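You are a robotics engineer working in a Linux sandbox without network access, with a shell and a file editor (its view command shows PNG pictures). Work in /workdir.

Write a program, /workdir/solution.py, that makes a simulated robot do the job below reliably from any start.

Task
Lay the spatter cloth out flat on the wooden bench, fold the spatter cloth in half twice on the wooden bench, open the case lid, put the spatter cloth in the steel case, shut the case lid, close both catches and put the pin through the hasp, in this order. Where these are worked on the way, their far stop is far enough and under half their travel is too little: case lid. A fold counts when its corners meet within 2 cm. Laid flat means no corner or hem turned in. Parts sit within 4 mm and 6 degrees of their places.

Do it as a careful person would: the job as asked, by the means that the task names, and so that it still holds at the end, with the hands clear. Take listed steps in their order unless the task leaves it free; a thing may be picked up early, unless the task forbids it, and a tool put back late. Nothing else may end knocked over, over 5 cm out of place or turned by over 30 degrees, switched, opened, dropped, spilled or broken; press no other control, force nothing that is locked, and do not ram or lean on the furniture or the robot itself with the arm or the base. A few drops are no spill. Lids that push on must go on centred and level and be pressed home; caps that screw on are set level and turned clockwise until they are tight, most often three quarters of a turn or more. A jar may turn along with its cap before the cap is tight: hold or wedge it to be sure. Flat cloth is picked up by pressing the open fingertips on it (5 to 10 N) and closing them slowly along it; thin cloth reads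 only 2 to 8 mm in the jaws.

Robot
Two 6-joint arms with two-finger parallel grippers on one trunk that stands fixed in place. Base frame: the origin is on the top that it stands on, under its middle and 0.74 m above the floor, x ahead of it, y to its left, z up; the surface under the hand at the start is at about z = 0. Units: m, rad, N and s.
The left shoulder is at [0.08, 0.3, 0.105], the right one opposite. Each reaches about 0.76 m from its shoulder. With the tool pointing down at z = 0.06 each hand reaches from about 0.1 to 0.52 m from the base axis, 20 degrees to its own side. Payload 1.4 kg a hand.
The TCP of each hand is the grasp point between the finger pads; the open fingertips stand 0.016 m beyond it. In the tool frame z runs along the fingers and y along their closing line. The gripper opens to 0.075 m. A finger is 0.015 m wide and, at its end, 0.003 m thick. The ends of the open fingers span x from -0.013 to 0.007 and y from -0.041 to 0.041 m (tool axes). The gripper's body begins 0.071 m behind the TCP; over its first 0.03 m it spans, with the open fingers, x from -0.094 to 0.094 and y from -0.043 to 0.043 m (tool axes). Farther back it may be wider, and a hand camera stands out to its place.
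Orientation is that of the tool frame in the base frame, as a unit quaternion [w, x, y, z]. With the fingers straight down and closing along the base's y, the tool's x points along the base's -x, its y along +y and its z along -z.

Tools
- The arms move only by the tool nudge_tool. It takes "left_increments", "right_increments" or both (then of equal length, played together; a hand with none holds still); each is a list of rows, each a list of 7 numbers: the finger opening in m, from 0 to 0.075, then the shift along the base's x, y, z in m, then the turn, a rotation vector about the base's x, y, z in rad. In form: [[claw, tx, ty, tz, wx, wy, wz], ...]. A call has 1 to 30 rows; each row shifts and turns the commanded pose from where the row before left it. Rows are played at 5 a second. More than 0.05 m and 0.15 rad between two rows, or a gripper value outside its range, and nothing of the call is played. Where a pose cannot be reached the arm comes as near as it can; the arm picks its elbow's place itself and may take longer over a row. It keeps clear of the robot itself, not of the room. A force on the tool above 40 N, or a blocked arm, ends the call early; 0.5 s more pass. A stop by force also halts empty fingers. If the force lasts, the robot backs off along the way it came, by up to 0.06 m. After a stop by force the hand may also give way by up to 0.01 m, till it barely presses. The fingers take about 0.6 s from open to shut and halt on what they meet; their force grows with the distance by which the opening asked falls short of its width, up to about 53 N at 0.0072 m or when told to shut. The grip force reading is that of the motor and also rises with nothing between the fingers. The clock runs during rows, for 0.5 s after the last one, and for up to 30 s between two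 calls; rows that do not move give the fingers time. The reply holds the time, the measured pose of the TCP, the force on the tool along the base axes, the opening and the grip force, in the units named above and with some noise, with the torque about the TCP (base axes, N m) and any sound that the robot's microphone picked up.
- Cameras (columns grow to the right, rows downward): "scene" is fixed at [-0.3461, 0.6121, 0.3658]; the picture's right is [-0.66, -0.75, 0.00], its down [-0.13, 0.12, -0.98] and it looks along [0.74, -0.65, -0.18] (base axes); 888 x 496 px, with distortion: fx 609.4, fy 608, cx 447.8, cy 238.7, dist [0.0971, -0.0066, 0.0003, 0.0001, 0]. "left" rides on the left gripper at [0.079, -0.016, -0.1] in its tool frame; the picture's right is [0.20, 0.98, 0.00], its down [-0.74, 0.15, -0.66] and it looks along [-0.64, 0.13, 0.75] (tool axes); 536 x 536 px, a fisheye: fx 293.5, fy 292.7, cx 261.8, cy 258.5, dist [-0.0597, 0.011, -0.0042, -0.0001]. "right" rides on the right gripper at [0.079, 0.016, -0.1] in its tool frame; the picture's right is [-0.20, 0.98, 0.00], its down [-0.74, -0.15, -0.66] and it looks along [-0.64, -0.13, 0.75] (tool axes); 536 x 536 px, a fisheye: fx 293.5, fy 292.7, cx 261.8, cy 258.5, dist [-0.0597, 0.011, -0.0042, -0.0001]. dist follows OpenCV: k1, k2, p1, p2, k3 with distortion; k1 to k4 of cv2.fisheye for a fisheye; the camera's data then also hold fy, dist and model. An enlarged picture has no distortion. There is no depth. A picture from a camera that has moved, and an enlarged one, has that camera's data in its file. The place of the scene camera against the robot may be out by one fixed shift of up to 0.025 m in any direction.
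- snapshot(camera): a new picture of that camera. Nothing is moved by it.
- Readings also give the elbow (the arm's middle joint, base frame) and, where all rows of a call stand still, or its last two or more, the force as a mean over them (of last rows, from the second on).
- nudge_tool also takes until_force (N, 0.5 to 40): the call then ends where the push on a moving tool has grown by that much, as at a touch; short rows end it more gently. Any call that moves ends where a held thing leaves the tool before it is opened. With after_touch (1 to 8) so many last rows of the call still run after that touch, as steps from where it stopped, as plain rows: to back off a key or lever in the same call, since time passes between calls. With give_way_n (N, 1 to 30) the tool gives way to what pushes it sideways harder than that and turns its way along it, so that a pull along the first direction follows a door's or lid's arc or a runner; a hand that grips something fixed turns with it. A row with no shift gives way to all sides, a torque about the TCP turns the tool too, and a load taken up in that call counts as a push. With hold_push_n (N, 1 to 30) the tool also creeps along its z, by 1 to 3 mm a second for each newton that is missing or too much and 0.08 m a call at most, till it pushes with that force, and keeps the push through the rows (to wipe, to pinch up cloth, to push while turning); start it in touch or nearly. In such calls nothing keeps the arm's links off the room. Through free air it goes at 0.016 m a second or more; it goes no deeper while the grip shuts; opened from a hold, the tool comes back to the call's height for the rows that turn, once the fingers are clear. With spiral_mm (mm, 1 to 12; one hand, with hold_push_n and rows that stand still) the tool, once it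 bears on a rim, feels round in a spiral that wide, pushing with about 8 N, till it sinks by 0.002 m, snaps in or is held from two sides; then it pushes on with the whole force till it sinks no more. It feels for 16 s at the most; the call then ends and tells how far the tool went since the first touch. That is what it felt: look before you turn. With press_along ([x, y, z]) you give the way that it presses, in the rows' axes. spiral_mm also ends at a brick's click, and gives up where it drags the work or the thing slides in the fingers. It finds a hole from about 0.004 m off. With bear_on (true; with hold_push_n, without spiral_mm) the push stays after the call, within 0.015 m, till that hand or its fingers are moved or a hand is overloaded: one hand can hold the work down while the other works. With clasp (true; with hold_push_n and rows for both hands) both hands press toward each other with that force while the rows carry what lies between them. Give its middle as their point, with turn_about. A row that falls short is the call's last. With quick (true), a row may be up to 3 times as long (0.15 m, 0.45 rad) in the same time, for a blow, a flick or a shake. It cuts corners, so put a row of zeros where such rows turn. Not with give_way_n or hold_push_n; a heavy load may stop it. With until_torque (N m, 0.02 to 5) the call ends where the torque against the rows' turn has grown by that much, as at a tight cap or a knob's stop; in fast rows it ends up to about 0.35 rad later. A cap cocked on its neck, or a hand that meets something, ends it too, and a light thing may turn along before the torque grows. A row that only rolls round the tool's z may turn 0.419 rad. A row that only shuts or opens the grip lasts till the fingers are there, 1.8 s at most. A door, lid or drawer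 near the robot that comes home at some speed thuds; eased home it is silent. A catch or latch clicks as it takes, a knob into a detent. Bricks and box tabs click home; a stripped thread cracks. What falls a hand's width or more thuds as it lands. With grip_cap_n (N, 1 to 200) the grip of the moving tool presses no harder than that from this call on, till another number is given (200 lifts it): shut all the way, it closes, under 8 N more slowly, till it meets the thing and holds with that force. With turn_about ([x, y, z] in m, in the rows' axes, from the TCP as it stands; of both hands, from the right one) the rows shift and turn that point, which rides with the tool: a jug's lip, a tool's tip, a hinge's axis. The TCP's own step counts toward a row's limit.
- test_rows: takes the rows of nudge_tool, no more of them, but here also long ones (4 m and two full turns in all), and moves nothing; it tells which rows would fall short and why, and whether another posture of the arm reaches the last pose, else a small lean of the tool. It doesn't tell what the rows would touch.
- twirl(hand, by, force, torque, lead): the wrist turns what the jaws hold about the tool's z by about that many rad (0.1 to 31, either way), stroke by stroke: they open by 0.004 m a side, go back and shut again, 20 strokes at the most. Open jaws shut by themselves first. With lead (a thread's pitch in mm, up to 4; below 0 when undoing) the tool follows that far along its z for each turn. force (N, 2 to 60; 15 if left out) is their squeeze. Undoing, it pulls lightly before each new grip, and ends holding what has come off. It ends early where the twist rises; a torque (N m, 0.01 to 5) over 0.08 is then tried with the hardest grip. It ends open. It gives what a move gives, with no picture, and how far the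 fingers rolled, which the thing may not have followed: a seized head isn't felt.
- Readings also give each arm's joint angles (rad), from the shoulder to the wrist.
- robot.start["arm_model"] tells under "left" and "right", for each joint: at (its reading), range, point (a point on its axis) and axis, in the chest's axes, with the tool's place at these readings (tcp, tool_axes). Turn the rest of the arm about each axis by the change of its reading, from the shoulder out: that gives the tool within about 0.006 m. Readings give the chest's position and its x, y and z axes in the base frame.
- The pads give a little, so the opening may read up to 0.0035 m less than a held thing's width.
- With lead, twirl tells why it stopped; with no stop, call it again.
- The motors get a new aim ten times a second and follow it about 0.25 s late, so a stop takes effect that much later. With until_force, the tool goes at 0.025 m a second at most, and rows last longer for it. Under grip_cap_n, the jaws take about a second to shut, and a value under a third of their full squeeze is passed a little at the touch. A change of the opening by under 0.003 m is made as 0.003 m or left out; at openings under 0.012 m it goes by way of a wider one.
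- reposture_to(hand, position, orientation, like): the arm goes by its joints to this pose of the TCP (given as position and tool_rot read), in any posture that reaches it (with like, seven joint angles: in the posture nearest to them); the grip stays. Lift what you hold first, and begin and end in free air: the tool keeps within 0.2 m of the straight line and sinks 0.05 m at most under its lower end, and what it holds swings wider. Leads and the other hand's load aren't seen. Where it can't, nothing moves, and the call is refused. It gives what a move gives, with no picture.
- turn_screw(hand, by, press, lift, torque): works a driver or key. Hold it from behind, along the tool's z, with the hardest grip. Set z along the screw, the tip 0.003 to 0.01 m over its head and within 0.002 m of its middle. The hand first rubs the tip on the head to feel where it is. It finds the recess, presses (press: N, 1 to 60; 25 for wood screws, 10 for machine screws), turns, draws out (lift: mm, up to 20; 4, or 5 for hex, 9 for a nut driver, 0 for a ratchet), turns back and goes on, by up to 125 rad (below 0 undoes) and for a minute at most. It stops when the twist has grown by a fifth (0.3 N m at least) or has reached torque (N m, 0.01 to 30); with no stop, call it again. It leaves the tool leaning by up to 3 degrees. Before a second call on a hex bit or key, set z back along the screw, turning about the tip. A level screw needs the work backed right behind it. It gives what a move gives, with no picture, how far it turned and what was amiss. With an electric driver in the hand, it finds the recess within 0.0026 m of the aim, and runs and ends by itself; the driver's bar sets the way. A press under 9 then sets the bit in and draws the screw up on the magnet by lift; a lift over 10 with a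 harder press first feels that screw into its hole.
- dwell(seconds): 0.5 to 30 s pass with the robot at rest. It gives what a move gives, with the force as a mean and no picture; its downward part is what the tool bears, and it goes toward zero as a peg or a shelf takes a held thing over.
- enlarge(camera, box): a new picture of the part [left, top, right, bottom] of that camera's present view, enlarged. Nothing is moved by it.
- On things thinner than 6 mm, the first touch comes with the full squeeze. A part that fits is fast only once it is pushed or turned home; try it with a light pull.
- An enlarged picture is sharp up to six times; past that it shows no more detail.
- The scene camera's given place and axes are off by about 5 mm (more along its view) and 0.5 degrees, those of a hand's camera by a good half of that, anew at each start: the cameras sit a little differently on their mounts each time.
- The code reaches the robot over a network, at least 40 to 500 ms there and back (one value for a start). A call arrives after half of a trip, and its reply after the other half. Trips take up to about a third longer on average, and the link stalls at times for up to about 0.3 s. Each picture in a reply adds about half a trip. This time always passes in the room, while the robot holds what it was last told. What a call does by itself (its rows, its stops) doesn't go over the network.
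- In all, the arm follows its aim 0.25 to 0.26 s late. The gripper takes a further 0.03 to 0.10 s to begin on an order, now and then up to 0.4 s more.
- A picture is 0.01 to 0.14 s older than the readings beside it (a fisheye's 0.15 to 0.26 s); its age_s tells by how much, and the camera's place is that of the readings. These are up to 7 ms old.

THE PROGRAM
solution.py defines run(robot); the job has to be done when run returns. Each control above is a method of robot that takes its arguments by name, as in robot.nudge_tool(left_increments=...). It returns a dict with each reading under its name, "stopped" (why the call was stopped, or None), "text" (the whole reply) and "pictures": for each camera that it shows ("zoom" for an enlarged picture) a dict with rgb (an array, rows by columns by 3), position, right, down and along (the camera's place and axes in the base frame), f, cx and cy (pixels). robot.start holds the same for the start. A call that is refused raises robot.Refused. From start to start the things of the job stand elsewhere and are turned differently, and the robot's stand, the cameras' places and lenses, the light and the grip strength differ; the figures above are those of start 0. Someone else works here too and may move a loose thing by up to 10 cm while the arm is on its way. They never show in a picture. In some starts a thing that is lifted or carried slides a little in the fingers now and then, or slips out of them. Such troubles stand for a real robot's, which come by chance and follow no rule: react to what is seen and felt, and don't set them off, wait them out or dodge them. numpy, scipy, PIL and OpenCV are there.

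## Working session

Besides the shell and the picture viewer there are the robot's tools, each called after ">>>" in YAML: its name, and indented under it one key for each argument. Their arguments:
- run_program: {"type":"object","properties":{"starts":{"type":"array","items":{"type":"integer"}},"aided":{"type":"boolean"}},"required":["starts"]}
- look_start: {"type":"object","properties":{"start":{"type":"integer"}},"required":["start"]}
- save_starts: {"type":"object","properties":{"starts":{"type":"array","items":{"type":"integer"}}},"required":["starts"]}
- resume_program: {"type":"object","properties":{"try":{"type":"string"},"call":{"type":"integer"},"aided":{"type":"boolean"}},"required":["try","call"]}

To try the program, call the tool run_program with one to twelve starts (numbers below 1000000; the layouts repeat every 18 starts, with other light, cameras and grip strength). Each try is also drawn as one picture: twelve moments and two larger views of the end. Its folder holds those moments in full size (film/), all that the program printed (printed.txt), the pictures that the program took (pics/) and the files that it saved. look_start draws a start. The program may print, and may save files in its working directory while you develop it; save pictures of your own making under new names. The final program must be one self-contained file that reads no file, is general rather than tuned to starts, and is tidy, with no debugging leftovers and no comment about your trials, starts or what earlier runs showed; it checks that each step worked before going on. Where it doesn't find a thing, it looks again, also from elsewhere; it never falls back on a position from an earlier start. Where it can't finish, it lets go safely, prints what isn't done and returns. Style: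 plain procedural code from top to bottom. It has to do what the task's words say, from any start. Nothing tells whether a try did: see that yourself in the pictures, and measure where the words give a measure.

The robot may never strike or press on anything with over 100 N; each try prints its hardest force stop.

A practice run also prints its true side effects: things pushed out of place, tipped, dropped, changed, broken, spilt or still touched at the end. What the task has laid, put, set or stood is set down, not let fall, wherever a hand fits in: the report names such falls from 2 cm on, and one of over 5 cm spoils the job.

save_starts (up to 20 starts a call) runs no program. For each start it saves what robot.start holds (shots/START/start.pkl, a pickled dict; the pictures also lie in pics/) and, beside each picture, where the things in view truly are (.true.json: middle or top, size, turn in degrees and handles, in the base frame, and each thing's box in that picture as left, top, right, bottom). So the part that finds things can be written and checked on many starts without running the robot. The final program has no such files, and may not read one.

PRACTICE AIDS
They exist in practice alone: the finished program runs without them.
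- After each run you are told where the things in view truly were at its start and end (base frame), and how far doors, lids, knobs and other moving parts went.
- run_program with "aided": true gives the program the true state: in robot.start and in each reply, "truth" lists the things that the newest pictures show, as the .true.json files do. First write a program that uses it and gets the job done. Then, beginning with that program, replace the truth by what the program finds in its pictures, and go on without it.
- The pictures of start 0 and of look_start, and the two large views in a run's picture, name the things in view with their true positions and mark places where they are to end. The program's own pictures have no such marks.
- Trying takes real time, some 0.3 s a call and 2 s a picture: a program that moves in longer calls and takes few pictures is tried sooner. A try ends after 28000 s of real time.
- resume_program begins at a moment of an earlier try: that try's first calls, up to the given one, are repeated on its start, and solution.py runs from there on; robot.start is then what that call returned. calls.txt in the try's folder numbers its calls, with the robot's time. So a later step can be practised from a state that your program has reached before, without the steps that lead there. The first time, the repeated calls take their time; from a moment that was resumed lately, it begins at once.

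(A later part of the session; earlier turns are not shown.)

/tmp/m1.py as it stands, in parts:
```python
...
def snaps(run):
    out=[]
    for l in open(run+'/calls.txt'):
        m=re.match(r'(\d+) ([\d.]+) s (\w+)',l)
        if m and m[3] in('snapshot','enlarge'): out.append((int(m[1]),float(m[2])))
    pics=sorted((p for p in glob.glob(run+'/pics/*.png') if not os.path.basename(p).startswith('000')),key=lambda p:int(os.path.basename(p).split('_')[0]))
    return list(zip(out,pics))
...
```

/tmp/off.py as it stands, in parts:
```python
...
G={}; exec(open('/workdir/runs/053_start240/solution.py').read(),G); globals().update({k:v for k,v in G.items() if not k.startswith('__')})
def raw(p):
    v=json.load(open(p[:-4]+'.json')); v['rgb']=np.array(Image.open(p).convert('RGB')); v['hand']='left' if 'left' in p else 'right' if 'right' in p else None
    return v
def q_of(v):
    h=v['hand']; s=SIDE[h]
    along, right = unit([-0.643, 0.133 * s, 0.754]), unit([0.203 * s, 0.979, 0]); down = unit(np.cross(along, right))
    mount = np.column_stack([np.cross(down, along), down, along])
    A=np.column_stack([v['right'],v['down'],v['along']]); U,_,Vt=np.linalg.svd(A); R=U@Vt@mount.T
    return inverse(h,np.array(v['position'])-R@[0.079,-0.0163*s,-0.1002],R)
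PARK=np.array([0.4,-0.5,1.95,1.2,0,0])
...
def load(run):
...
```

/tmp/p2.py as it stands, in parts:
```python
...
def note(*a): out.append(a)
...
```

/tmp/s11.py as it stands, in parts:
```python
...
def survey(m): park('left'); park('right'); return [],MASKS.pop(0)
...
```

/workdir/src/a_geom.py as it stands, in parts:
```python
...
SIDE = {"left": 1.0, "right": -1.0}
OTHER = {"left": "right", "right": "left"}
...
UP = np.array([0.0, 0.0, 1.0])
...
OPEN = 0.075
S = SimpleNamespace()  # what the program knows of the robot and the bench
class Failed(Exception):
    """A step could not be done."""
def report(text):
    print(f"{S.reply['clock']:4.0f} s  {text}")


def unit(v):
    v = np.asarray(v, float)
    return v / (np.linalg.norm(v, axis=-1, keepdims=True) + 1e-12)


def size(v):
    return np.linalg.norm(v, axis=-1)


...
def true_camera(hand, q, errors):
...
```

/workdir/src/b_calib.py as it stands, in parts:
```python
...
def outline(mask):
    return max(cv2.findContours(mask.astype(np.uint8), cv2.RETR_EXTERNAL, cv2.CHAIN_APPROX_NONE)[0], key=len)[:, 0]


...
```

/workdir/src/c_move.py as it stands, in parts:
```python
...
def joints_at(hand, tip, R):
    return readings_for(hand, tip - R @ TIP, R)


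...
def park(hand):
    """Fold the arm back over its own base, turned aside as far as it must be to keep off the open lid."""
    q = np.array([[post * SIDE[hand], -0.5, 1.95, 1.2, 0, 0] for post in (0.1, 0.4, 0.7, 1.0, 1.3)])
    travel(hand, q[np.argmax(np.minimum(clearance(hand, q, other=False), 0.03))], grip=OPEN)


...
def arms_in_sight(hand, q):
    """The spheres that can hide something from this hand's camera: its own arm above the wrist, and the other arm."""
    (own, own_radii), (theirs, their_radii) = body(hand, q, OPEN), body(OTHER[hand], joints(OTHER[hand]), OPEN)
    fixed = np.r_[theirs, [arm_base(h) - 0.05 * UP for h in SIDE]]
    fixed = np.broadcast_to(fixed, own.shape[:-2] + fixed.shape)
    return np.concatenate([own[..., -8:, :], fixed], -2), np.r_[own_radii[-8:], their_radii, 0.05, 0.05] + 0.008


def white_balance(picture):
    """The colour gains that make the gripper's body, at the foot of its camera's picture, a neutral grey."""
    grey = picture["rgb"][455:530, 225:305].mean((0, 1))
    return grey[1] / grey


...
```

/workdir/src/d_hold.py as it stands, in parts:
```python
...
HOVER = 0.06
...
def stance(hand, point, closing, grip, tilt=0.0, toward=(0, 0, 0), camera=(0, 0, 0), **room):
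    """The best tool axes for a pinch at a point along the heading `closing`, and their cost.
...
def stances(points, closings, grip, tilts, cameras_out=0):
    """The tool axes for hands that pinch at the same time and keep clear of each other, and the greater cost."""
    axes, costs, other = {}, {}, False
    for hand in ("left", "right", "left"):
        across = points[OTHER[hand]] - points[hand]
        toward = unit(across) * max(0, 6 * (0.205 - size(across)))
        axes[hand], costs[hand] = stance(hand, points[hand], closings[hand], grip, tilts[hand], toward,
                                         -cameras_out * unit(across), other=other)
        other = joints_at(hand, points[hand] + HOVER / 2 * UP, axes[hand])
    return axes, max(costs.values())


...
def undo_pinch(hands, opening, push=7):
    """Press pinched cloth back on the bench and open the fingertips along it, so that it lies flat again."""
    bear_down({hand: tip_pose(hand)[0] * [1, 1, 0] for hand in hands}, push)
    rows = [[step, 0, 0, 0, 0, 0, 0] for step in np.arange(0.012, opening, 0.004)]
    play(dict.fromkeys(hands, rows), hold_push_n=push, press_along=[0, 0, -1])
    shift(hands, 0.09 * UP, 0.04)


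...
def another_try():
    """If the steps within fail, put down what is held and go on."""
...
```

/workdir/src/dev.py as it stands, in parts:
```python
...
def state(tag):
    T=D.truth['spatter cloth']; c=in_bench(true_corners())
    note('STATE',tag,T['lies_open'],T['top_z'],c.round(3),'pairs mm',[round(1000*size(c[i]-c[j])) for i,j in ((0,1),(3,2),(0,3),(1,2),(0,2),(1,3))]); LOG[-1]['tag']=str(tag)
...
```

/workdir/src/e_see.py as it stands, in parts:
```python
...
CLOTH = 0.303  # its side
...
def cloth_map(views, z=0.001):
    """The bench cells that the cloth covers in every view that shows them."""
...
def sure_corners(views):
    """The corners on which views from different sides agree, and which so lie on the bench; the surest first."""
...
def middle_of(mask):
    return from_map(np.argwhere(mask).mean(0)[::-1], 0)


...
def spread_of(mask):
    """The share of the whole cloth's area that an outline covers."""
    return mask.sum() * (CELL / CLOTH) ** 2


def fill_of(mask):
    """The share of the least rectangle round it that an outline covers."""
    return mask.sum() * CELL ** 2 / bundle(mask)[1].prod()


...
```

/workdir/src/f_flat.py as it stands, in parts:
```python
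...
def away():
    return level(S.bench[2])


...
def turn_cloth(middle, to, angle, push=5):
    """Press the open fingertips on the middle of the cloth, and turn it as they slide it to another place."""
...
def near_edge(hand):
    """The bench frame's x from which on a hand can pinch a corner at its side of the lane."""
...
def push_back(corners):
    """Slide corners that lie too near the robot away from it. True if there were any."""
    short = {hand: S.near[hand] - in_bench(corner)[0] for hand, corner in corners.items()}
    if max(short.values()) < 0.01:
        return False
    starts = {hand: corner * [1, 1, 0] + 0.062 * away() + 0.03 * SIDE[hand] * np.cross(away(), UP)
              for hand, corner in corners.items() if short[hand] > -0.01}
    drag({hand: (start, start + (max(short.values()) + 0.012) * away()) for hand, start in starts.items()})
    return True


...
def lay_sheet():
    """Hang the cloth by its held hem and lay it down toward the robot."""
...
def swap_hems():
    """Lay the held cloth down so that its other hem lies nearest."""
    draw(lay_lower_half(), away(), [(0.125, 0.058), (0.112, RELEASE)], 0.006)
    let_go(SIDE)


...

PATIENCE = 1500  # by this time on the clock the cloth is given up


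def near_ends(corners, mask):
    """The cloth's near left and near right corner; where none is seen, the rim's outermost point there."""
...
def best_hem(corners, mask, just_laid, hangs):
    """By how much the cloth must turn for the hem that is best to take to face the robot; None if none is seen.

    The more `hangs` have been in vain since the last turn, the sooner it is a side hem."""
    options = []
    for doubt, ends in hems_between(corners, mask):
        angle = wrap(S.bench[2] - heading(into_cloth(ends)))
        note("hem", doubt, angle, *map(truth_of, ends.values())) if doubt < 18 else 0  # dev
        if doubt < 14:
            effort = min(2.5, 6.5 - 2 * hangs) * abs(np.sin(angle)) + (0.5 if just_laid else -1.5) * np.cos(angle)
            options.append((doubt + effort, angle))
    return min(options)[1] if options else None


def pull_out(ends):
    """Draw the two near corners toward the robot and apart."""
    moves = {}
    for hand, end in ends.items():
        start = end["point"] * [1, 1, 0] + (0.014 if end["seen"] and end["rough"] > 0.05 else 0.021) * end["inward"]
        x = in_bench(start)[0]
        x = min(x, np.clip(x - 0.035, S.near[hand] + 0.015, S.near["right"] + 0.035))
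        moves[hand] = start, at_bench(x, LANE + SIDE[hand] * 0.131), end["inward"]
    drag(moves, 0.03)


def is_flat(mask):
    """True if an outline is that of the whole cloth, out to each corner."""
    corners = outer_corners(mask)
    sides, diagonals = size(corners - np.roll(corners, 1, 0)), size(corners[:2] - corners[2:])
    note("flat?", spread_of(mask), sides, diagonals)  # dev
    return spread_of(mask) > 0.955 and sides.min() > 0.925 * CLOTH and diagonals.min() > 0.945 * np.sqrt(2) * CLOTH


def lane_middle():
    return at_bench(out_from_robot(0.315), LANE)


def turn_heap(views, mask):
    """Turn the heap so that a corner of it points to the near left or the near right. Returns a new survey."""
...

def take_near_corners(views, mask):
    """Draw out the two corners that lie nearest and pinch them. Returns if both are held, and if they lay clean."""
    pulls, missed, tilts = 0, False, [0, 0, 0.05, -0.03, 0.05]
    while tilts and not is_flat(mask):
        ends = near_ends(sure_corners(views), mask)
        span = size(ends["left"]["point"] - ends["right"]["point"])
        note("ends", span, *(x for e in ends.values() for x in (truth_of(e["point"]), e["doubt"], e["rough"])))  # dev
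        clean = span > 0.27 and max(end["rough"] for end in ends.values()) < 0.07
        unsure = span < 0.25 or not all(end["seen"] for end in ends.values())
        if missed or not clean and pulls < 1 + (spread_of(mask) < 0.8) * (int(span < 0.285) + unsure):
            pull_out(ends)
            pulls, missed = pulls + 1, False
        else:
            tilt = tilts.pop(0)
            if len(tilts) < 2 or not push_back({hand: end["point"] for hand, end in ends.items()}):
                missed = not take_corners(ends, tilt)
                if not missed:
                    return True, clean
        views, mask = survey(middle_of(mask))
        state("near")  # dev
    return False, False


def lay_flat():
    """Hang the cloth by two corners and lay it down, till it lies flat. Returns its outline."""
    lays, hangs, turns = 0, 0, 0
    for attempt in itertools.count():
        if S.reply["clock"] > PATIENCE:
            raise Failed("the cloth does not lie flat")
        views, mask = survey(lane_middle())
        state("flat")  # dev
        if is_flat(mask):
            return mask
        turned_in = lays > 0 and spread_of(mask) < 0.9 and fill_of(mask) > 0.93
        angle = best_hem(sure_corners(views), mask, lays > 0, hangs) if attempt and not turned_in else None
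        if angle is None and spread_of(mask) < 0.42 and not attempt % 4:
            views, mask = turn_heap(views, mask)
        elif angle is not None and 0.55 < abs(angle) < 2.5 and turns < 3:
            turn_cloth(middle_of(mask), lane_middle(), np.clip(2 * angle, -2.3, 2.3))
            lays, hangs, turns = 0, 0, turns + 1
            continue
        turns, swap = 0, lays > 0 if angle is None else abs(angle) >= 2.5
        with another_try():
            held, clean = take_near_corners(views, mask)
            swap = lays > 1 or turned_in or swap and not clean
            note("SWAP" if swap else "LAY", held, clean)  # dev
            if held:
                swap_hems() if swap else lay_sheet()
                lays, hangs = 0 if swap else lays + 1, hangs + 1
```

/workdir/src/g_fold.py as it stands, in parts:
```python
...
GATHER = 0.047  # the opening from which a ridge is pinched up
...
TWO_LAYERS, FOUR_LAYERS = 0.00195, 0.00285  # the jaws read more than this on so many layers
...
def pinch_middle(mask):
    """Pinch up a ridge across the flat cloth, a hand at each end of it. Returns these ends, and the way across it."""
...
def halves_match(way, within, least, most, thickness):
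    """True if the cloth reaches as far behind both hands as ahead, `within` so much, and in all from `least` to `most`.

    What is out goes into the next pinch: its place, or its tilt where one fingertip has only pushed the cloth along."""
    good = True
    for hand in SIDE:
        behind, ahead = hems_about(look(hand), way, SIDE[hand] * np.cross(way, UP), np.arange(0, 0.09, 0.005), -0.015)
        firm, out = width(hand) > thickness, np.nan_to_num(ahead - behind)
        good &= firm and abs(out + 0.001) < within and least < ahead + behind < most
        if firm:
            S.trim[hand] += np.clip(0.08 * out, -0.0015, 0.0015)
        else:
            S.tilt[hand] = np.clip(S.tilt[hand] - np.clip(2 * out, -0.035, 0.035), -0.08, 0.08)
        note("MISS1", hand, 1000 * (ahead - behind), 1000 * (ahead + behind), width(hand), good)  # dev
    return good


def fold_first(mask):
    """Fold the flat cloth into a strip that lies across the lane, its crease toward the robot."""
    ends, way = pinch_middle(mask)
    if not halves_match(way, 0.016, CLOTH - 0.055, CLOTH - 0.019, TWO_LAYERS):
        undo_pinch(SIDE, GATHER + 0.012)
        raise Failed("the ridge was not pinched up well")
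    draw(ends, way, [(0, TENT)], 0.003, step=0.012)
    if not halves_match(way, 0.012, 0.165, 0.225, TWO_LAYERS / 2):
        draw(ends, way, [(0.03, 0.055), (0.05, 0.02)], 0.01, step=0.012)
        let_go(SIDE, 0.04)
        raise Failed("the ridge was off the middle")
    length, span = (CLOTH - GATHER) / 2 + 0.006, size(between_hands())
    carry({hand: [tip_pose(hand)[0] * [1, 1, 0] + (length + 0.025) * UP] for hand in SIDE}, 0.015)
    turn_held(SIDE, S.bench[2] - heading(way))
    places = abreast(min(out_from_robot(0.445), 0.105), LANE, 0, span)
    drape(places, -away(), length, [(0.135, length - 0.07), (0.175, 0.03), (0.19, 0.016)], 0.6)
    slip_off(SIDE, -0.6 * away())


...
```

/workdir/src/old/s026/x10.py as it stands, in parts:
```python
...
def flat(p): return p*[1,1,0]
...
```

```bash
cd /workdir; python3 - <<'E'
import re
def sub(path,old,new):
    s=open(path).read(); assert s.count(old)==1,(path,old,s.count(old)); open(path,'w').write(s.replace(old,new))
sub('src/d_hold.py','''    axes, costs, other = {}, {}, False
    for hand in ("left", "right", "left"):
        across = points[OTHER[hand]] - points[hand]
        toward = unit(across) * max(0, 6 * (0.205 - size(across)))
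        axes[hand], costs[hand] = stance(hand, points[hand], closings[hand], grip, tilts[hand], toward,
                                         -cameras_out * unit(across), other=other)
        other = joints_at(hand, points[hand] + HOVER / 2 * UP, axes[hand])
    return axes, max(costs.values())
''','''    options = []
    for first, apart in (("left", 0.205), ("right", 0.205), ("left", 0.29)):
        axes, costs, other = {}, {}, False
        for hand in (first, OTHER[first], first):
            across = points[OTHER[hand]] - points[hand]
            toward = unit(across) * max(0, 6 * (apart - size(across)))
            axes[hand], costs[hand] = stance(hand, points[hand], closings[hand], grip, tilts[hand], toward,
                                             -cameras_out * unit(across), other=other)
            other = joints_at(hand, points[hand] + HOVER / 2 * UP, axes[hand])
        options.append((axes, max(costs.values())))
        if options[-1][1] < 2:
            break
    return min(options, key=lambda option: option[1])
''')
f='src/f_flat.py'
sub(f,"(max(short.values()) + 0.012) * away()","(max(short.values()) + 0.02) * away()")
sub(f,'''def is_flat(mask):
    """True if an outline is that of the whole cloth, out to each corner."""''','''def is_flat(mask, slack=0.0):
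    """True if an outline is that of the whole cloth, out to each corner, but for this share of it."""''')
sub(f,'''    return spread_of(mask) > 0.955 and sides.min() > 0.925 * CLOTH and diagonals.min() > 0.945 * np.sqrt(2) * CLOTH
''','''    shares = spread_of(mask), sides.min() / CLOTH, diagonals.min() / (np.sqrt(2) * CLOTH)
    return all(share + slack > least for share, least in zip(shares, (0.952, 0.925, 0.945)))
''')
sub(f,'''def pull_out(ends):''','''def lies_aside(angle):
    """True if a hem that must turn so far is neither the near one, nor a far one that a swap brings near."""
    return angle is not None and 0.55 < abs(angle) < 2.85


def pull_out(ends):''')
sub(f,'''def take_near_corners(views, mask):
    """Draw out the two corners that lie nearest and pinch them. Returns if both are held, and if they lay clean."""
    pulls, missed, tilts = 0, False, [0, 0, 0.05, -0.03, 0.05]
    while tilts and not is_flat(mask):
        ends = near_ends(sure_corners(views), mask)
''','''def take_near_corners(views, mask, just_laid):
    """Draw out the two corners that lie nearest and pinch them, unless a better hem shows at the side.

    Returns if both are held, and if they lay clean."""
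    pulls, missed, tilts = 0, False, [0, 0, 0.05, -0.03, 0.05]
    while tilts and not is_flat(mask) and S.reply["clock"] < PATIENCE:
        corners = sure_corners(views)
        ends = near_ends(corners, mask)
''')
sub(f,'''        if missed or not clean and pulls''','''        if just_laid and not clean and spread_of(mask) < WIDE and lies_aside(best_hem(corners, mask, True, 0)):
            break
        if missed or not clean and pulls''')
sub(f,'''PATIENCE = 1500  # by this time on the clock the cloth is given up
''','''PATIENCE = 1300  # by this time on the clock the cloth is given up
WIDE = 0.87  # spread wider than this, the cloth rumples against the things beside it when it is turned
''')
s=open(f).read()
s=s[:s.index('def lay_flat():')]+'''def lay_flat():
    """Hang the cloth by two corners and lay it down, till it lies flat. Returns its outline.

    Where the near hem is not the one to take, or cannot be taken, the cloth is turned."""
    lays, hangs, turns, stuck = 0, 0, 0, False
    for attempt in itertools.count():
        views, mask = survey(lane_middle())
        state("flat")  # dev
        if is_flat(mask):
            return mask
        if S.reply["clock"] > PATIENCE:
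            raise Failed("the cloth does not lie flat")
        turned_in = lays > 0 and spread_of(mask) < 0.9 and fill_of(mask) > 0.93
        may_turn = turns < 3 and (spread_of(mask) < WIDE or hangs + 2 * stuck > 5)
        angle = best_hem(sure_corners(views), mask, lays > 0, hangs) if attempt and not turned_in else None
        if not attempt and spread_of(mask) < 0.42:
            views, mask = turn_heap(views, mask)
        elif may_turn and (lies_aside(angle) or stuck or lays and hangs > 3):
            with another_try():
                turn_cloth(middle_of(mask), lane_middle(), np.clip(2 * angle, -2.3, 2.3) if lies_aside(angle) else 2.3)
            lays, hangs, turns, stuck = 0, 0, turns + 1, 0
            continue
        turns, stuck, swap = 0, stuck + 1, lays > 0 if angle is None else abs(angle) >= 2.5
        with another_try():
            held, clean = take_near_corners(views, mask, lays > 0)
            swap = lays > 1 or turned_in or swap and not clean
            note("SWAP" if swap else "LAY", held, clean)  # dev
            if held:
                swap_hems() if swap else lay_sheet()
                lays, hangs, stuck = 0 if swap else lays + 1, hangs + 1, 0
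'''
s=s.replace("stuck = 0, 0, 0, False","stuck = 0, 0, 0, 0")
open(f,'w').write(s)
g='src/g_fold.py'
sub(g,"np.arange(0, 0.09, 0.005), -0.015)","np.arange(0, 0.11, 0.005), 0)")
sub(g,'''    ends, way = pinch_middle(mask)
    if not halves_match(way, 0.016, CLOTH - 0.055, CLOTH - 0.019, TWO_LAYERS):
        undo_pinch(SIDE, GATHER + 0.012)
        raise Failed("the ridge was not pinched up well")
''','''    for tries_left in (2, 1, 0):
        ends, way = pinch_middle(mask)
        if halves_match(way, 0.021, CLOTH - 0.072, CLOTH - 0.015, TWO_LAYERS):
            break
        undo_pinch(SIDE, GATHER + 0.012)
        mask = survey(lane_middle())[1]
        if not tries_left or not is_flat(mask, 0.025):
            raise Failed("the ridge was not pinched up well")
        report("Trying again: the ridge was not pinched up well.")
''')
E
grep -n "take_near_corners\|stances(" src/*.py; python3 dev/mk.py final; python3 /tmp/lint.py; cat /tmp/g.py | head -40; cat /tmp/s15.py | head -50
```

```text
src/d_hold.py:44:def stances(points, closings, grip, tilts, cameras_out=0):
src/f_flat.py:142:        axes, cost = stances(points, ways, BITE + GAP, dict.fromkeys(SIDE, tilt))
src/f_flat.py:298:def take_near_corners(views, mask, just_laid):
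src/f_flat.py:350:            held, clean = take_near_corners(views, mask, lays > 0)
src/g_fold.py:77:    axes, cost = stances(points, dict.fromkeys(SIDE, heading(way)), GATHER, S.tilt, 1)
src/g_fold.py:234:    axes, cost = stances(points, dict.fromkeys(SIDE, heading(way)), 0.042, S.tilt, 1)
src/x17.py:27:    axes, cost = stances(points, dict.fromkeys(SIDE, heading(way)), opening, 0)
unused []
126 []
exec(open('/workdir/dev/fake.py').read().split("if __name__")[0])
exec(compile(open('/workdir/solution.py').read(),'/workdir/solution.py','exec')); os.chdir('/tmp')
import re
cal=pickle.load(open('/workdir/dev/cal2.pkl','rb'))
for n in map(int,sys.argv[2:]):
    TXT.clear(); f=Fake(n); f.truth.append(dict(name='steel case',top=[*CS[n],0],yaw=0)); D.case0=None; robot=Proxy(f); begin(robot); D.start=n
    S.case=S.bench=np.array([*CS[n],0.]); S.errors={h:np.array(cal[n if n in cal else 0][h]) for h in SIDE}
    for h in SIDE: park(h)
    S.near={h:near_edge(h) for h in SIDE}
    t=time.time()
    try: exec(open(sys.argv[1]).read())
    except Exception: traceback.print_exc()
    print(n,'sim',round(f.t),'cpu',round(time.time()-t))
    for l in TXT:
        if '    ' not in l[:32] and not re.search('view|span|pinched|corner_near|bottom|STATE|pin\\?',l): print(re.sub(r'^\[[^]]*\]','',l)[:150])
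def holds(h): return True
def fakemask(x0,x1,y0,y1):
    m=np.zeros((len(MAP_X),len(MAP_Y)),np.uint8); m[np.ix_((MAP_X>x0)&(MAP_X<x1),(MAP_Y>y0)&(MAP_Y<y1))]=1; return m
look('right')
m=fakemask(-.15,.1,-.47,-.19); cs=[dict(c,rough=0.) for c in corners_of(m)]
print(len(cs),best_hem(cs,m,True,1)); e=near_ends(cs,m); print({h:(in_bench(v['point']),v['seen']) for h,v in e.items()}, near_ends([],m)['left']['seen']); pull_out(e)
_w=width
def width(h): return max(_w(h),.006)
park('right'); print(swing_lid(0,LID_STOP))
```

```bash
cd /workdir; sed -i 's/take_near_corners(views, mask, lays > 0)/take_near_corners(views, mask, lays > 0 and not turned_in)/' src/f_flat.py; python3 dev/mk.py x25; cat > /tmp/s16.py <<'E'
import json,glob
sys.path.insert(0,'/tmp'); from m1 import snaps
from PIL import Image
N={8:242,5:239,9:243,6:240}[n]; T0={242:1000,239:340,243:450,240:230}[N]
src=open('/tmp/off.py').read(); exec(src[src.index('def raw('):src.index('PARK=')])
S.case,S.errors=pickle.load(open(f'/tmp/cal_053_start{N}.pkl','rb')); S.bench=S.case; S.near={h:near_edge(h) for h in SIDE}
os.chdir('/workdir'); run=f'runs/053_start{N}'; bal=white_balance(raw(run+'/pics/000_right.png'))
groups=[];lastc=-9
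for (c,t),p in snaps(run)[21:]:
    if t<T0: continue
    v=raw(p)
    if v['hand']!='right' or v['position'][2]<0.16: lastc=-9; continue
    if c-lastc<=2: groups[-1].append(v)
    else: groups.append([v])
    lastc=c
os.chdir('/tmp'); groups=[g for g in groups if len(g)>=3][:7]
def holds(h): return True
def state(*a): pass
def truth_of(p): return '-'
def is_bare(*a): return False
class End(Exception): pass
def survey(m):
    if not groups: raise End()
    park('left'); park('right'); vs=groups.pop(0)
    for v in vs:
        v['q']=q_of(v); v.update(grip=OPEN,arms=arms_in_sight('right',v['q'])); v['eye'],v['axes']=true_camera('right',v['q'],S.errors['right']); v['rgb']=np.clip(v['rgb']*bal+.5,0,255).astype(np.uint8)
    return vs,cloth_map(vs)
S.trim = {"left": 0.0, "right": -0.0025}; S.tilt = {"left": 0.0, "right": -0.018}
def on_middle(h,e,w,i): return e
def hems_about(*a): return .14,.1
try:
    m=lay_flat(); note('FLAT'); fold_first(m)
except End: note('end')
E
for n in 8 5 9 6; do OMP_NUM_THREADS=1 timeout 100 python3 /tmp/g.py /tmp/s16.py $n > /tmp/d$n.txt 2>&1 & done; wait; for n in 8 5 9 6; do grep -v -e carry -e "^ *hem" /tmp/d$n.txt | cut -c1-110 | head -42; done; python3 dev/mk.py final
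```

```text
8 sim 293 cpu 1798340900
 flat? 0.9133 [0.2927,0.298,0.2649,0.3009] [0.418,0.3996]
 flat? 0.9133 [0.2927,0.298,0.2649,0.3009] [0.418,0.3996]
 ends 0.2991 - 3.214 0.02731 - 2.346 0.01328
 drag left 0.007255 [-0.1412,-0.211,0.0] [-0.0754,-0.211,0.0] right 0.08279 [-0.1343,-0.4499,0.0] [-0.0686,-0.
 flat? 0.5977 [0.203,0.2644,0.2907,0.187] [0.2741,0.3807]
 ends 0.2698 - 2.19 0.01277 - 1.503 0.01163
 drag left -0.07732 [-0.1345,-0.2646,0.0] [-0.1556,-0.199,0.0] right -0.0836 [-0.0562,-0.487,0.0] [-0.1156,-0.
 flat? 0.5572 [0.2151,0.2136,0.2913,0.2152] [0.2777,0.3735]
 ends 0.2197 - 3.378 0.01827 - 1.941 0.009274
 drag left -0.08888 [-0.1298,-0.2681,-0.0] [-0.1556,-0.199,0.0] right -0.02483 [-0.1152,-0.4608,0.0] [-0.1356,
 flat? 0.7123 [0.2278,0.2645,0.2977,0.2334] [0.3315,0.3869]
 ends 0.2694 - 2.481 0.01125 - 4.5 1
 drag left -0.05469 [-0.1557,-0.198,0.0] [-0.1557,-0.199,0.0] right 0.1383 [-0.1392,-0.4372,0.0] [-0.1392,-0.4
 flat? 0.7178 [0.2112,0.2654,0.2959,0.2464] [0.3326,0.3814]
 ends 0.2723 - 2.29 0.01143 - 1.576 0.01196
 take 1.74 1 -0.008499 0.1035
 LAY True True
 flat? 0.7196 [0.2132,0.2682,0.2985,0.2491] [0.3313,0.3891]
 flat? 0.7196 [0.2132,0.2682,0.2985,0.2491] [0.3313,0.3891]
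 ends 0.2715 - 2.121 0.01132 - 1.884 0.01099
 drag left 0.005427 [-0.1106,-0.2183,0.0] [-0.0798,-0.2183,0.0] right 0.1597 [-0.0994,-0.4296,0.0] [-0.0686,-0
 flat? 0.7211 [0.2217,0.2682,0.2978,0.2448] [0.3323,0.3915]
 ends 0.2701 - 1.682 0.01033 - 4.5 1
 drag left 0.07566 [-0.1559,-0.2017,0.0] [-0.1559,-0.199,0.0] right 0.1439 [-0.1452,-0.4422,0.0] [-0.1452,-0.4
 end
5 sim 252 cpu 1798340850
 flat? 0.6727 [0.2557,0.3053,0.1291,0.3072] [0.3583,0.3539]
 flat? 0.6727 [0.2557,0.3053,0.1291,0.3072] [0.3583,0.3539]
 ends 0.296 - 4.5 1 - 4.5 1
 drag left -0.07494 [-0.1632,-0.2008,0.0] [-0.1632,-0.199,0.0] right 0.04628 [-0.1672,-0.4672,0.0] [-0.1672,-0
 flat? 0.686 [0.2554,0.2896,0.1439,0.3055] [0.3533,0.3545]
 ends 0.285 - 4.5 1 - 4.5 1
 drag left -0.09579 [-0.1752,-0.2098,0.0] [-0.1752,-0.199,0.0] right 0.04 [-0.1762,-0.4652,0.0] [-0.1762,-0.46
 flat? 0.6948 [0.251,0.2839,0.1417,0.3095] [0.3475,0.3551]
 ends 0.275 - 4.5 1 - 4.5 1
 drag left -0.09227 [-0.1762,-0.2168,0.0] [-0.1762,-0.199,0.0] right 0.06907 [-0.1812,-0.4622,0.0] [-0.1812,-0
 flat? 0.7344 [0.2915,0.2924,0.144,0.3019] [0.3669,0.3546]
 ends 0.2924 - 4.5 1 - 4.5 1
 drag left 0.01633 [-0.151,-0.214,0.0] [-0.0892,-0.214,0.0] right 0.01754 [-0.135,-0.446,0.0] [-0.0732,-0.446,
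 flat? 0.6516 [0.2525,0.2963,0.1339,0.2858] [0.3578,0.3302]
 ends 0.2978 - 2.563 0.01392 - 4.5 1
 take 0.041 1 -0.06277 -0.05444
 LAY True False
 flat? 0.7192 [0.302,0.298,0.1207,0.3074] [0.3608,0.3547]
 turn -2.3 0.009501
 flat? 0.7127 [0.3001,0.29,0.1259,0.3054] [0.3542,0.3567]
 turn -2.3 0.009476
 end
9 sim 274 cpu 1798341004
 flat? 0.7126 [0.2831,0.3156,0.1146,0.303] [0.3797,0.3346]
 flat? 0.7126 [0.2831,0.3156,0.1146,0.303] [0.3797,0.3346]
 ends 0.3301 - 4.5 1 - 4.5 1
 drag left -0.1071 [-0.1752,-0.1718,0.0] [-0.2066,-0.199,0.0] right -0.07585 [-0.1822,-0.4722,0.0] [-0.1966,-0
 flat? 0.7082 [0.2957,0.299,0.1065,0.2985] [0.3647,0.3286]
 ends 0.3054 - 2.196 0.01982 - 4.5 1
 drag left -0.1034 [-0.2057,-0.1995,0.0] [-0.2066,-0.199,0.0] right -0.02134 [-0.1762,-0.4742,0.0] [-0.1966,-0
 flat? 0.7101 [0.2973,0.2964,0.1141,0.2924] [0.367,0.3258]
 ends 0.3051 - 2.101 0.01926 - 4.5 1
 take 0.04519 1 -0.1096 -0.116
 LAY True False
 flat? 0.3838 [0.3162,0.1337,0.3355,0.1184] [0.3007,0.3919]
 turn 2.3 0.01059
 flat? 0.6368 [0.3038,0.312,0.1184,0.3044] [0.3982,0.3192]
 flat? 0.6368 [0.3038,0.312,0.1184,0.3044] [0.3982,0.3192]
 ends 0.3145 - 4.5 1 - 4.102 0.02436
 drag left -0.08651 [-0.1992,-0.1818,0.0] [-0.2066,-0.199,0.0] right 0.1024 [-0.1984,-0.4753,0.0] [-0.1984,-0.
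 flat? 0.6727 [0.3041,0.3268,0.1488,0.3126] [0.4332,0.3259]
 ends 0.3268 - 4.5 1 - 4.5 1
 drag left -0.0879 [-0.1902,-0.1658,0.0] [-0.2066,-0.199,0.0] right 0.05189 [-0.2132,-0.4622,0.0] [-0.2132,-0.
 flat? 0.6527 [0.3001,0.2965,0.147,0.2968] [0.3978,0.3236]
 ends 0.2993 - 4.5 1 - 4.5 1
 drag left 0.02867 [-0.15,-0.204,0.0] [-0.1156,-0.204,0.0] right 0.01978 [-0.164,-0.443,0.0] [-0.1296,-0.443,0
 end
Traceback (most recent call last):
  File "/tmp/g.py", line 11, in <module>
    try: exec(open(sys.argv[1]).read())
         ~~~~^^^^^^^^^^^^^^^^^^^^^^^^^^
  File "<string>", line 32, in <module>
  File "/workdir/solution.py", line 1590, in fold_first
    raise Failed("the ridge was not pinched up well")
Failed: the ridge was not pinched up well
LIMIT left [-1.0902     nan     nan     nan  0.0967  0.5038] [ 0.2908 -0.1317  0.1105]
  44 s  Trying again: the ridge was not pinched up well.
LIMIT left [-1.083   1.0174  0.3404  1.5176  0.1045  0.4318] [ 0.2935 -0.1379  0.1109]
  80 s  Trying again: the ridge was not pinched up well.
LIMIT left [-1.0942     nan     nan     nan  0.0916  0.377 ] [ 0.2903 -0.144   0.111 ]
6 sim 117 cpu 1798341247
 flat? 0.9614 [0.292,0.2911,0.2952,0.299] [0.4173,0.4151]
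 FLAT
 ridge1 0.08418 [0.0047,0.9801,-0.1987] [-0.001,-0.1987,-0.9801] [-0.0039,-0.9987,0.05] [-0.0182,-0.0499,-0.99
 MISS1 left -40 240 0.002 False
 MISS1 right -40 240 0.002 False
 flat? 0.9637 [0.2896,0.2904,0.2922,0.2966] [0.4149,0.4116]
 ridge1 0.09304 [-0.0679,0.9665,-0.2474] [0.0173,-0.2468,-0.9689] [0.0708,-0.9962,0.05] [-0.0144,-0.0511,-0.99
 MISS1 left -40 240 0.002 False
 MISS1 right -40 240 0.002 False
 flat? 0.9476 [0.2856,0.2887,0.2839,0.2965] [0.4109,0.4056]
 ridge1 0.09918 [-0.111,0.9625,-0.2474] [0.0284,-0.2458,-0.9689] [0.1154,-0.9921,0.05] [-0.0121,-0.0517,-0.998
 MISS1 left -40 240 0.002 False
 MISS1 right -40 240 0.002 False
```

```bash
cd /workdir; sed -i 's/^PATIENCE = 1300/PATIENCE = 1500/' src/f_flat.py; python3 dev/mk.py final; python3 /tmp/lint.py; python3 -c "import ast;ast.parse(open('solution.py').read())"; grep -c "# dev" solution.py; grep -n "^PATIENCE" solution.py; mkdir -p src/old/r054; cp src/*.py solution.py src/old/r054/; diff src/old/r053/solution.py solution.py | head -170
```

```text
unused []
126 []
0
1311:PATIENCE = 1500  # by this time on the clock the cloth is given up
734,741c734,746
<     axes, costs, other = {}, {}, False
<     for hand in ("left", "right", "left"):
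<         across = points[OTHER[hand]] - points[hand]
<         toward = unit(across) * max(0, 6 * (0.205 - size(across)))
<         axes[hand], costs[hand] = stance(hand, points[hand], closings[hand], grip, tilts[hand], toward,
<                                          -cameras_out * unit(across), other=other)
<         other = joints_at(hand, points[hand] + HOVER / 2 * UP, axes[hand])
<     return axes, max(costs.values())
---
>     options = []
>     for first, apart in (("left", 0.205), ("right", 0.205), ("left", 0.29)):
>         axes, costs, other = {}, {}, False
>         for hand in (first, OTHER[first], first):
>             across = points[OTHER[hand]] - points[hand]
>             toward = unit(across) * max(0, 6 * (apart - size(across)))
>             axes[hand], costs[hand] = stance(hand, points[hand], closings[hand], grip, tilts[hand], toward,
>                                              -cameras_out * unit(across), other=other)
>             other = joints_at(hand, points[hand] + HOVER / 2 * UP, axes[hand])
>         options.append((axes, max(costs.values())))
>         if options[-1][1] < 2:
>             break
>     return min(options, key=lambda option: option[1])
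1212c1217
<     drag({hand: (start, start + (max(short.values()) + 0.012) * away()) for hand, start in starts.items()})
---
>     drag({hand: (start, start + (max(short.values()) + 0.02) * away()) for hand, start in starts.items()})
1306a1312
> WIDE = 0.87  # spread wider than this, the cloth rumples against the things beside it when it is turned
1348a1355,1359
> def lies_aside(angle):
>     """True if a hem that must turn so far is neither the near one, nor a far one that a swap brings near."""
>     return angle is not None and 0.55 < abs(angle) < 2.85
> 
> 
1360,1361c1371,1372
< def is_flat(mask):
<     """True if an outline is that of the whole cloth, out to each corner."""
---
> def is_flat(mask, slack=0.0):
>     """True if an outline is that of the whole cloth, out to each corner, but for this share of it."""
1364c1375,1376
<     return spread_of(mask) > 0.955 and sides.min() > 0.925 * CLOTH and diagonals.min() > 0.945 * np.sqrt(2) * CLOTH
---
>     shares = spread_of(mask), sides.min() / CLOTH, diagonals.min() / (np.sqrt(2) * CLOTH)
>     return all(share + slack > least for share, least in zip(shares, (0.952, 0.925, 0.945)))
1385,1386c1397,1400
< def take_near_corners(views, mask):
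<     """Draw out the two corners that lie nearest and pinch them. Returns if both are held, and if they lay clean."""
---
> def take_near_corners(views, mask, just_laid):
>     """Draw out the two corners that lie nearest and pinch them, unless a better hem shows at the side.
> 
>     Returns if both are held, and if they lay clean."""
1388,1389c1402,1404
<     while tilts and not is_flat(mask):
<         ends = near_ends(sure_corners(views), mask)
---
>     while tilts and not is_flat(mask) and S.reply["clock"] < PATIENCE:
>         corners = sure_corners(views)
>         ends = near_ends(corners, mask)
1392a1408,1409
>         if just_laid and not clean and spread_of(mask) < WIDE and lies_aside(best_hem(corners, mask, True, 0)):
>             break
1407,1408c1424,1427
<     """Hang the cloth by two corners and lay it down, till it lies flat. Returns its outline."""
<     lays, hangs, turns = 0, 0, 0
---
>     """Hang the cloth by two corners and lay it down, till it lies flat. Returns its outline.
> 
>     Where the near hem is not the one to take, or cannot be taken, the cloth is turned."""
>     lays, hangs, turns, stuck = 0, 0, 0, 0
1410,1411d1428
<         if S.reply["clock"] > PATIENCE:
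<             raise Failed("the cloth does not lie flat")
1414a1432,1433
>         if S.reply["clock"] > PATIENCE:
>             raise Failed("the cloth does not lie flat")
1415a1435
>         may_turn = turns < 3 and (spread_of(mask) < WIDE or hangs + 2 * stuck > 5)
1417c1437
<         if angle is None and spread_of(mask) < 0.42 and not attempt % 4:
---
>         if not attempt and spread_of(mask) < 0.42:
1419,1421c1439,1442
<         elif angle is not None and 0.55 < abs(angle) < 2.5 and turns < 3:
<             turn_cloth(middle_of(mask), lane_middle(), np.clip(2 * angle, -2.3, 2.3))
<             lays, hangs, turns = 0, 0, turns + 1
---
>         elif may_turn and (lies_aside(angle) or stuck or lays and hangs > 3):
>             with another_try():
>                 turn_cloth(middle_of(mask), lane_middle(), np.clip(2 * angle, -2.3, 2.3) if lies_aside(angle) else 2.3)
>             lays, hangs, turns, stuck = 0, 0, turns + 1, 0
1423c1444
<         turns, swap = 0, lays > 0 if angle is None else abs(angle) >= 2.5
---
>         turns, stuck, swap = 0, stuck + 1, lays > 0 if angle is None else abs(angle) >= 2.5
1425c1446
<             held, clean = take_near_corners(views, mask)
---
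>             held, clean = take_near_corners(views, mask, lays > 0 and not turned_in)
1429c1450
<                 lays, hangs = 0 if swap else lays + 1, hangs + 1
---
>                 lays, hangs, stuck = 0 if swap else lays + 1, hangs + 1, 0
1519c1540
<         behind, ahead = hems_about(look(hand), way, SIDE[hand] * np.cross(way, UP), np.arange(0, 0.09, 0.005), -0.015)
---
>         behind, ahead = hems_about(look(hand), way, SIDE[hand] * np.cross(way, UP), np.arange(0, 0.11, 0.005), 0)
1531,1532c1552,1555
<     ends, way = pinch_middle(mask)
<     if not halves_match(way, 0.016, CLOTH - 0.055, CLOTH - 0.019, TWO_LAYERS):
---
>     for tries_left in (2, 1, 0):
>         ends, way = pinch_middle(mask)
>         if halves_match(way, 0.021, CLOTH - 0.072, CLOTH - 0.015, TWO_LAYERS):
>             break
1534c1557,1560
<         raise Failed("the ridge was not pinched up well")
---
>         mask = survey(lane_middle())[1]
>         if not tries_left or not is_flat(mask, 0.025):
>             raise Failed("the ridge was not pinched up well")
>         report("Trying again: the ridge was not pinched up well.")
```

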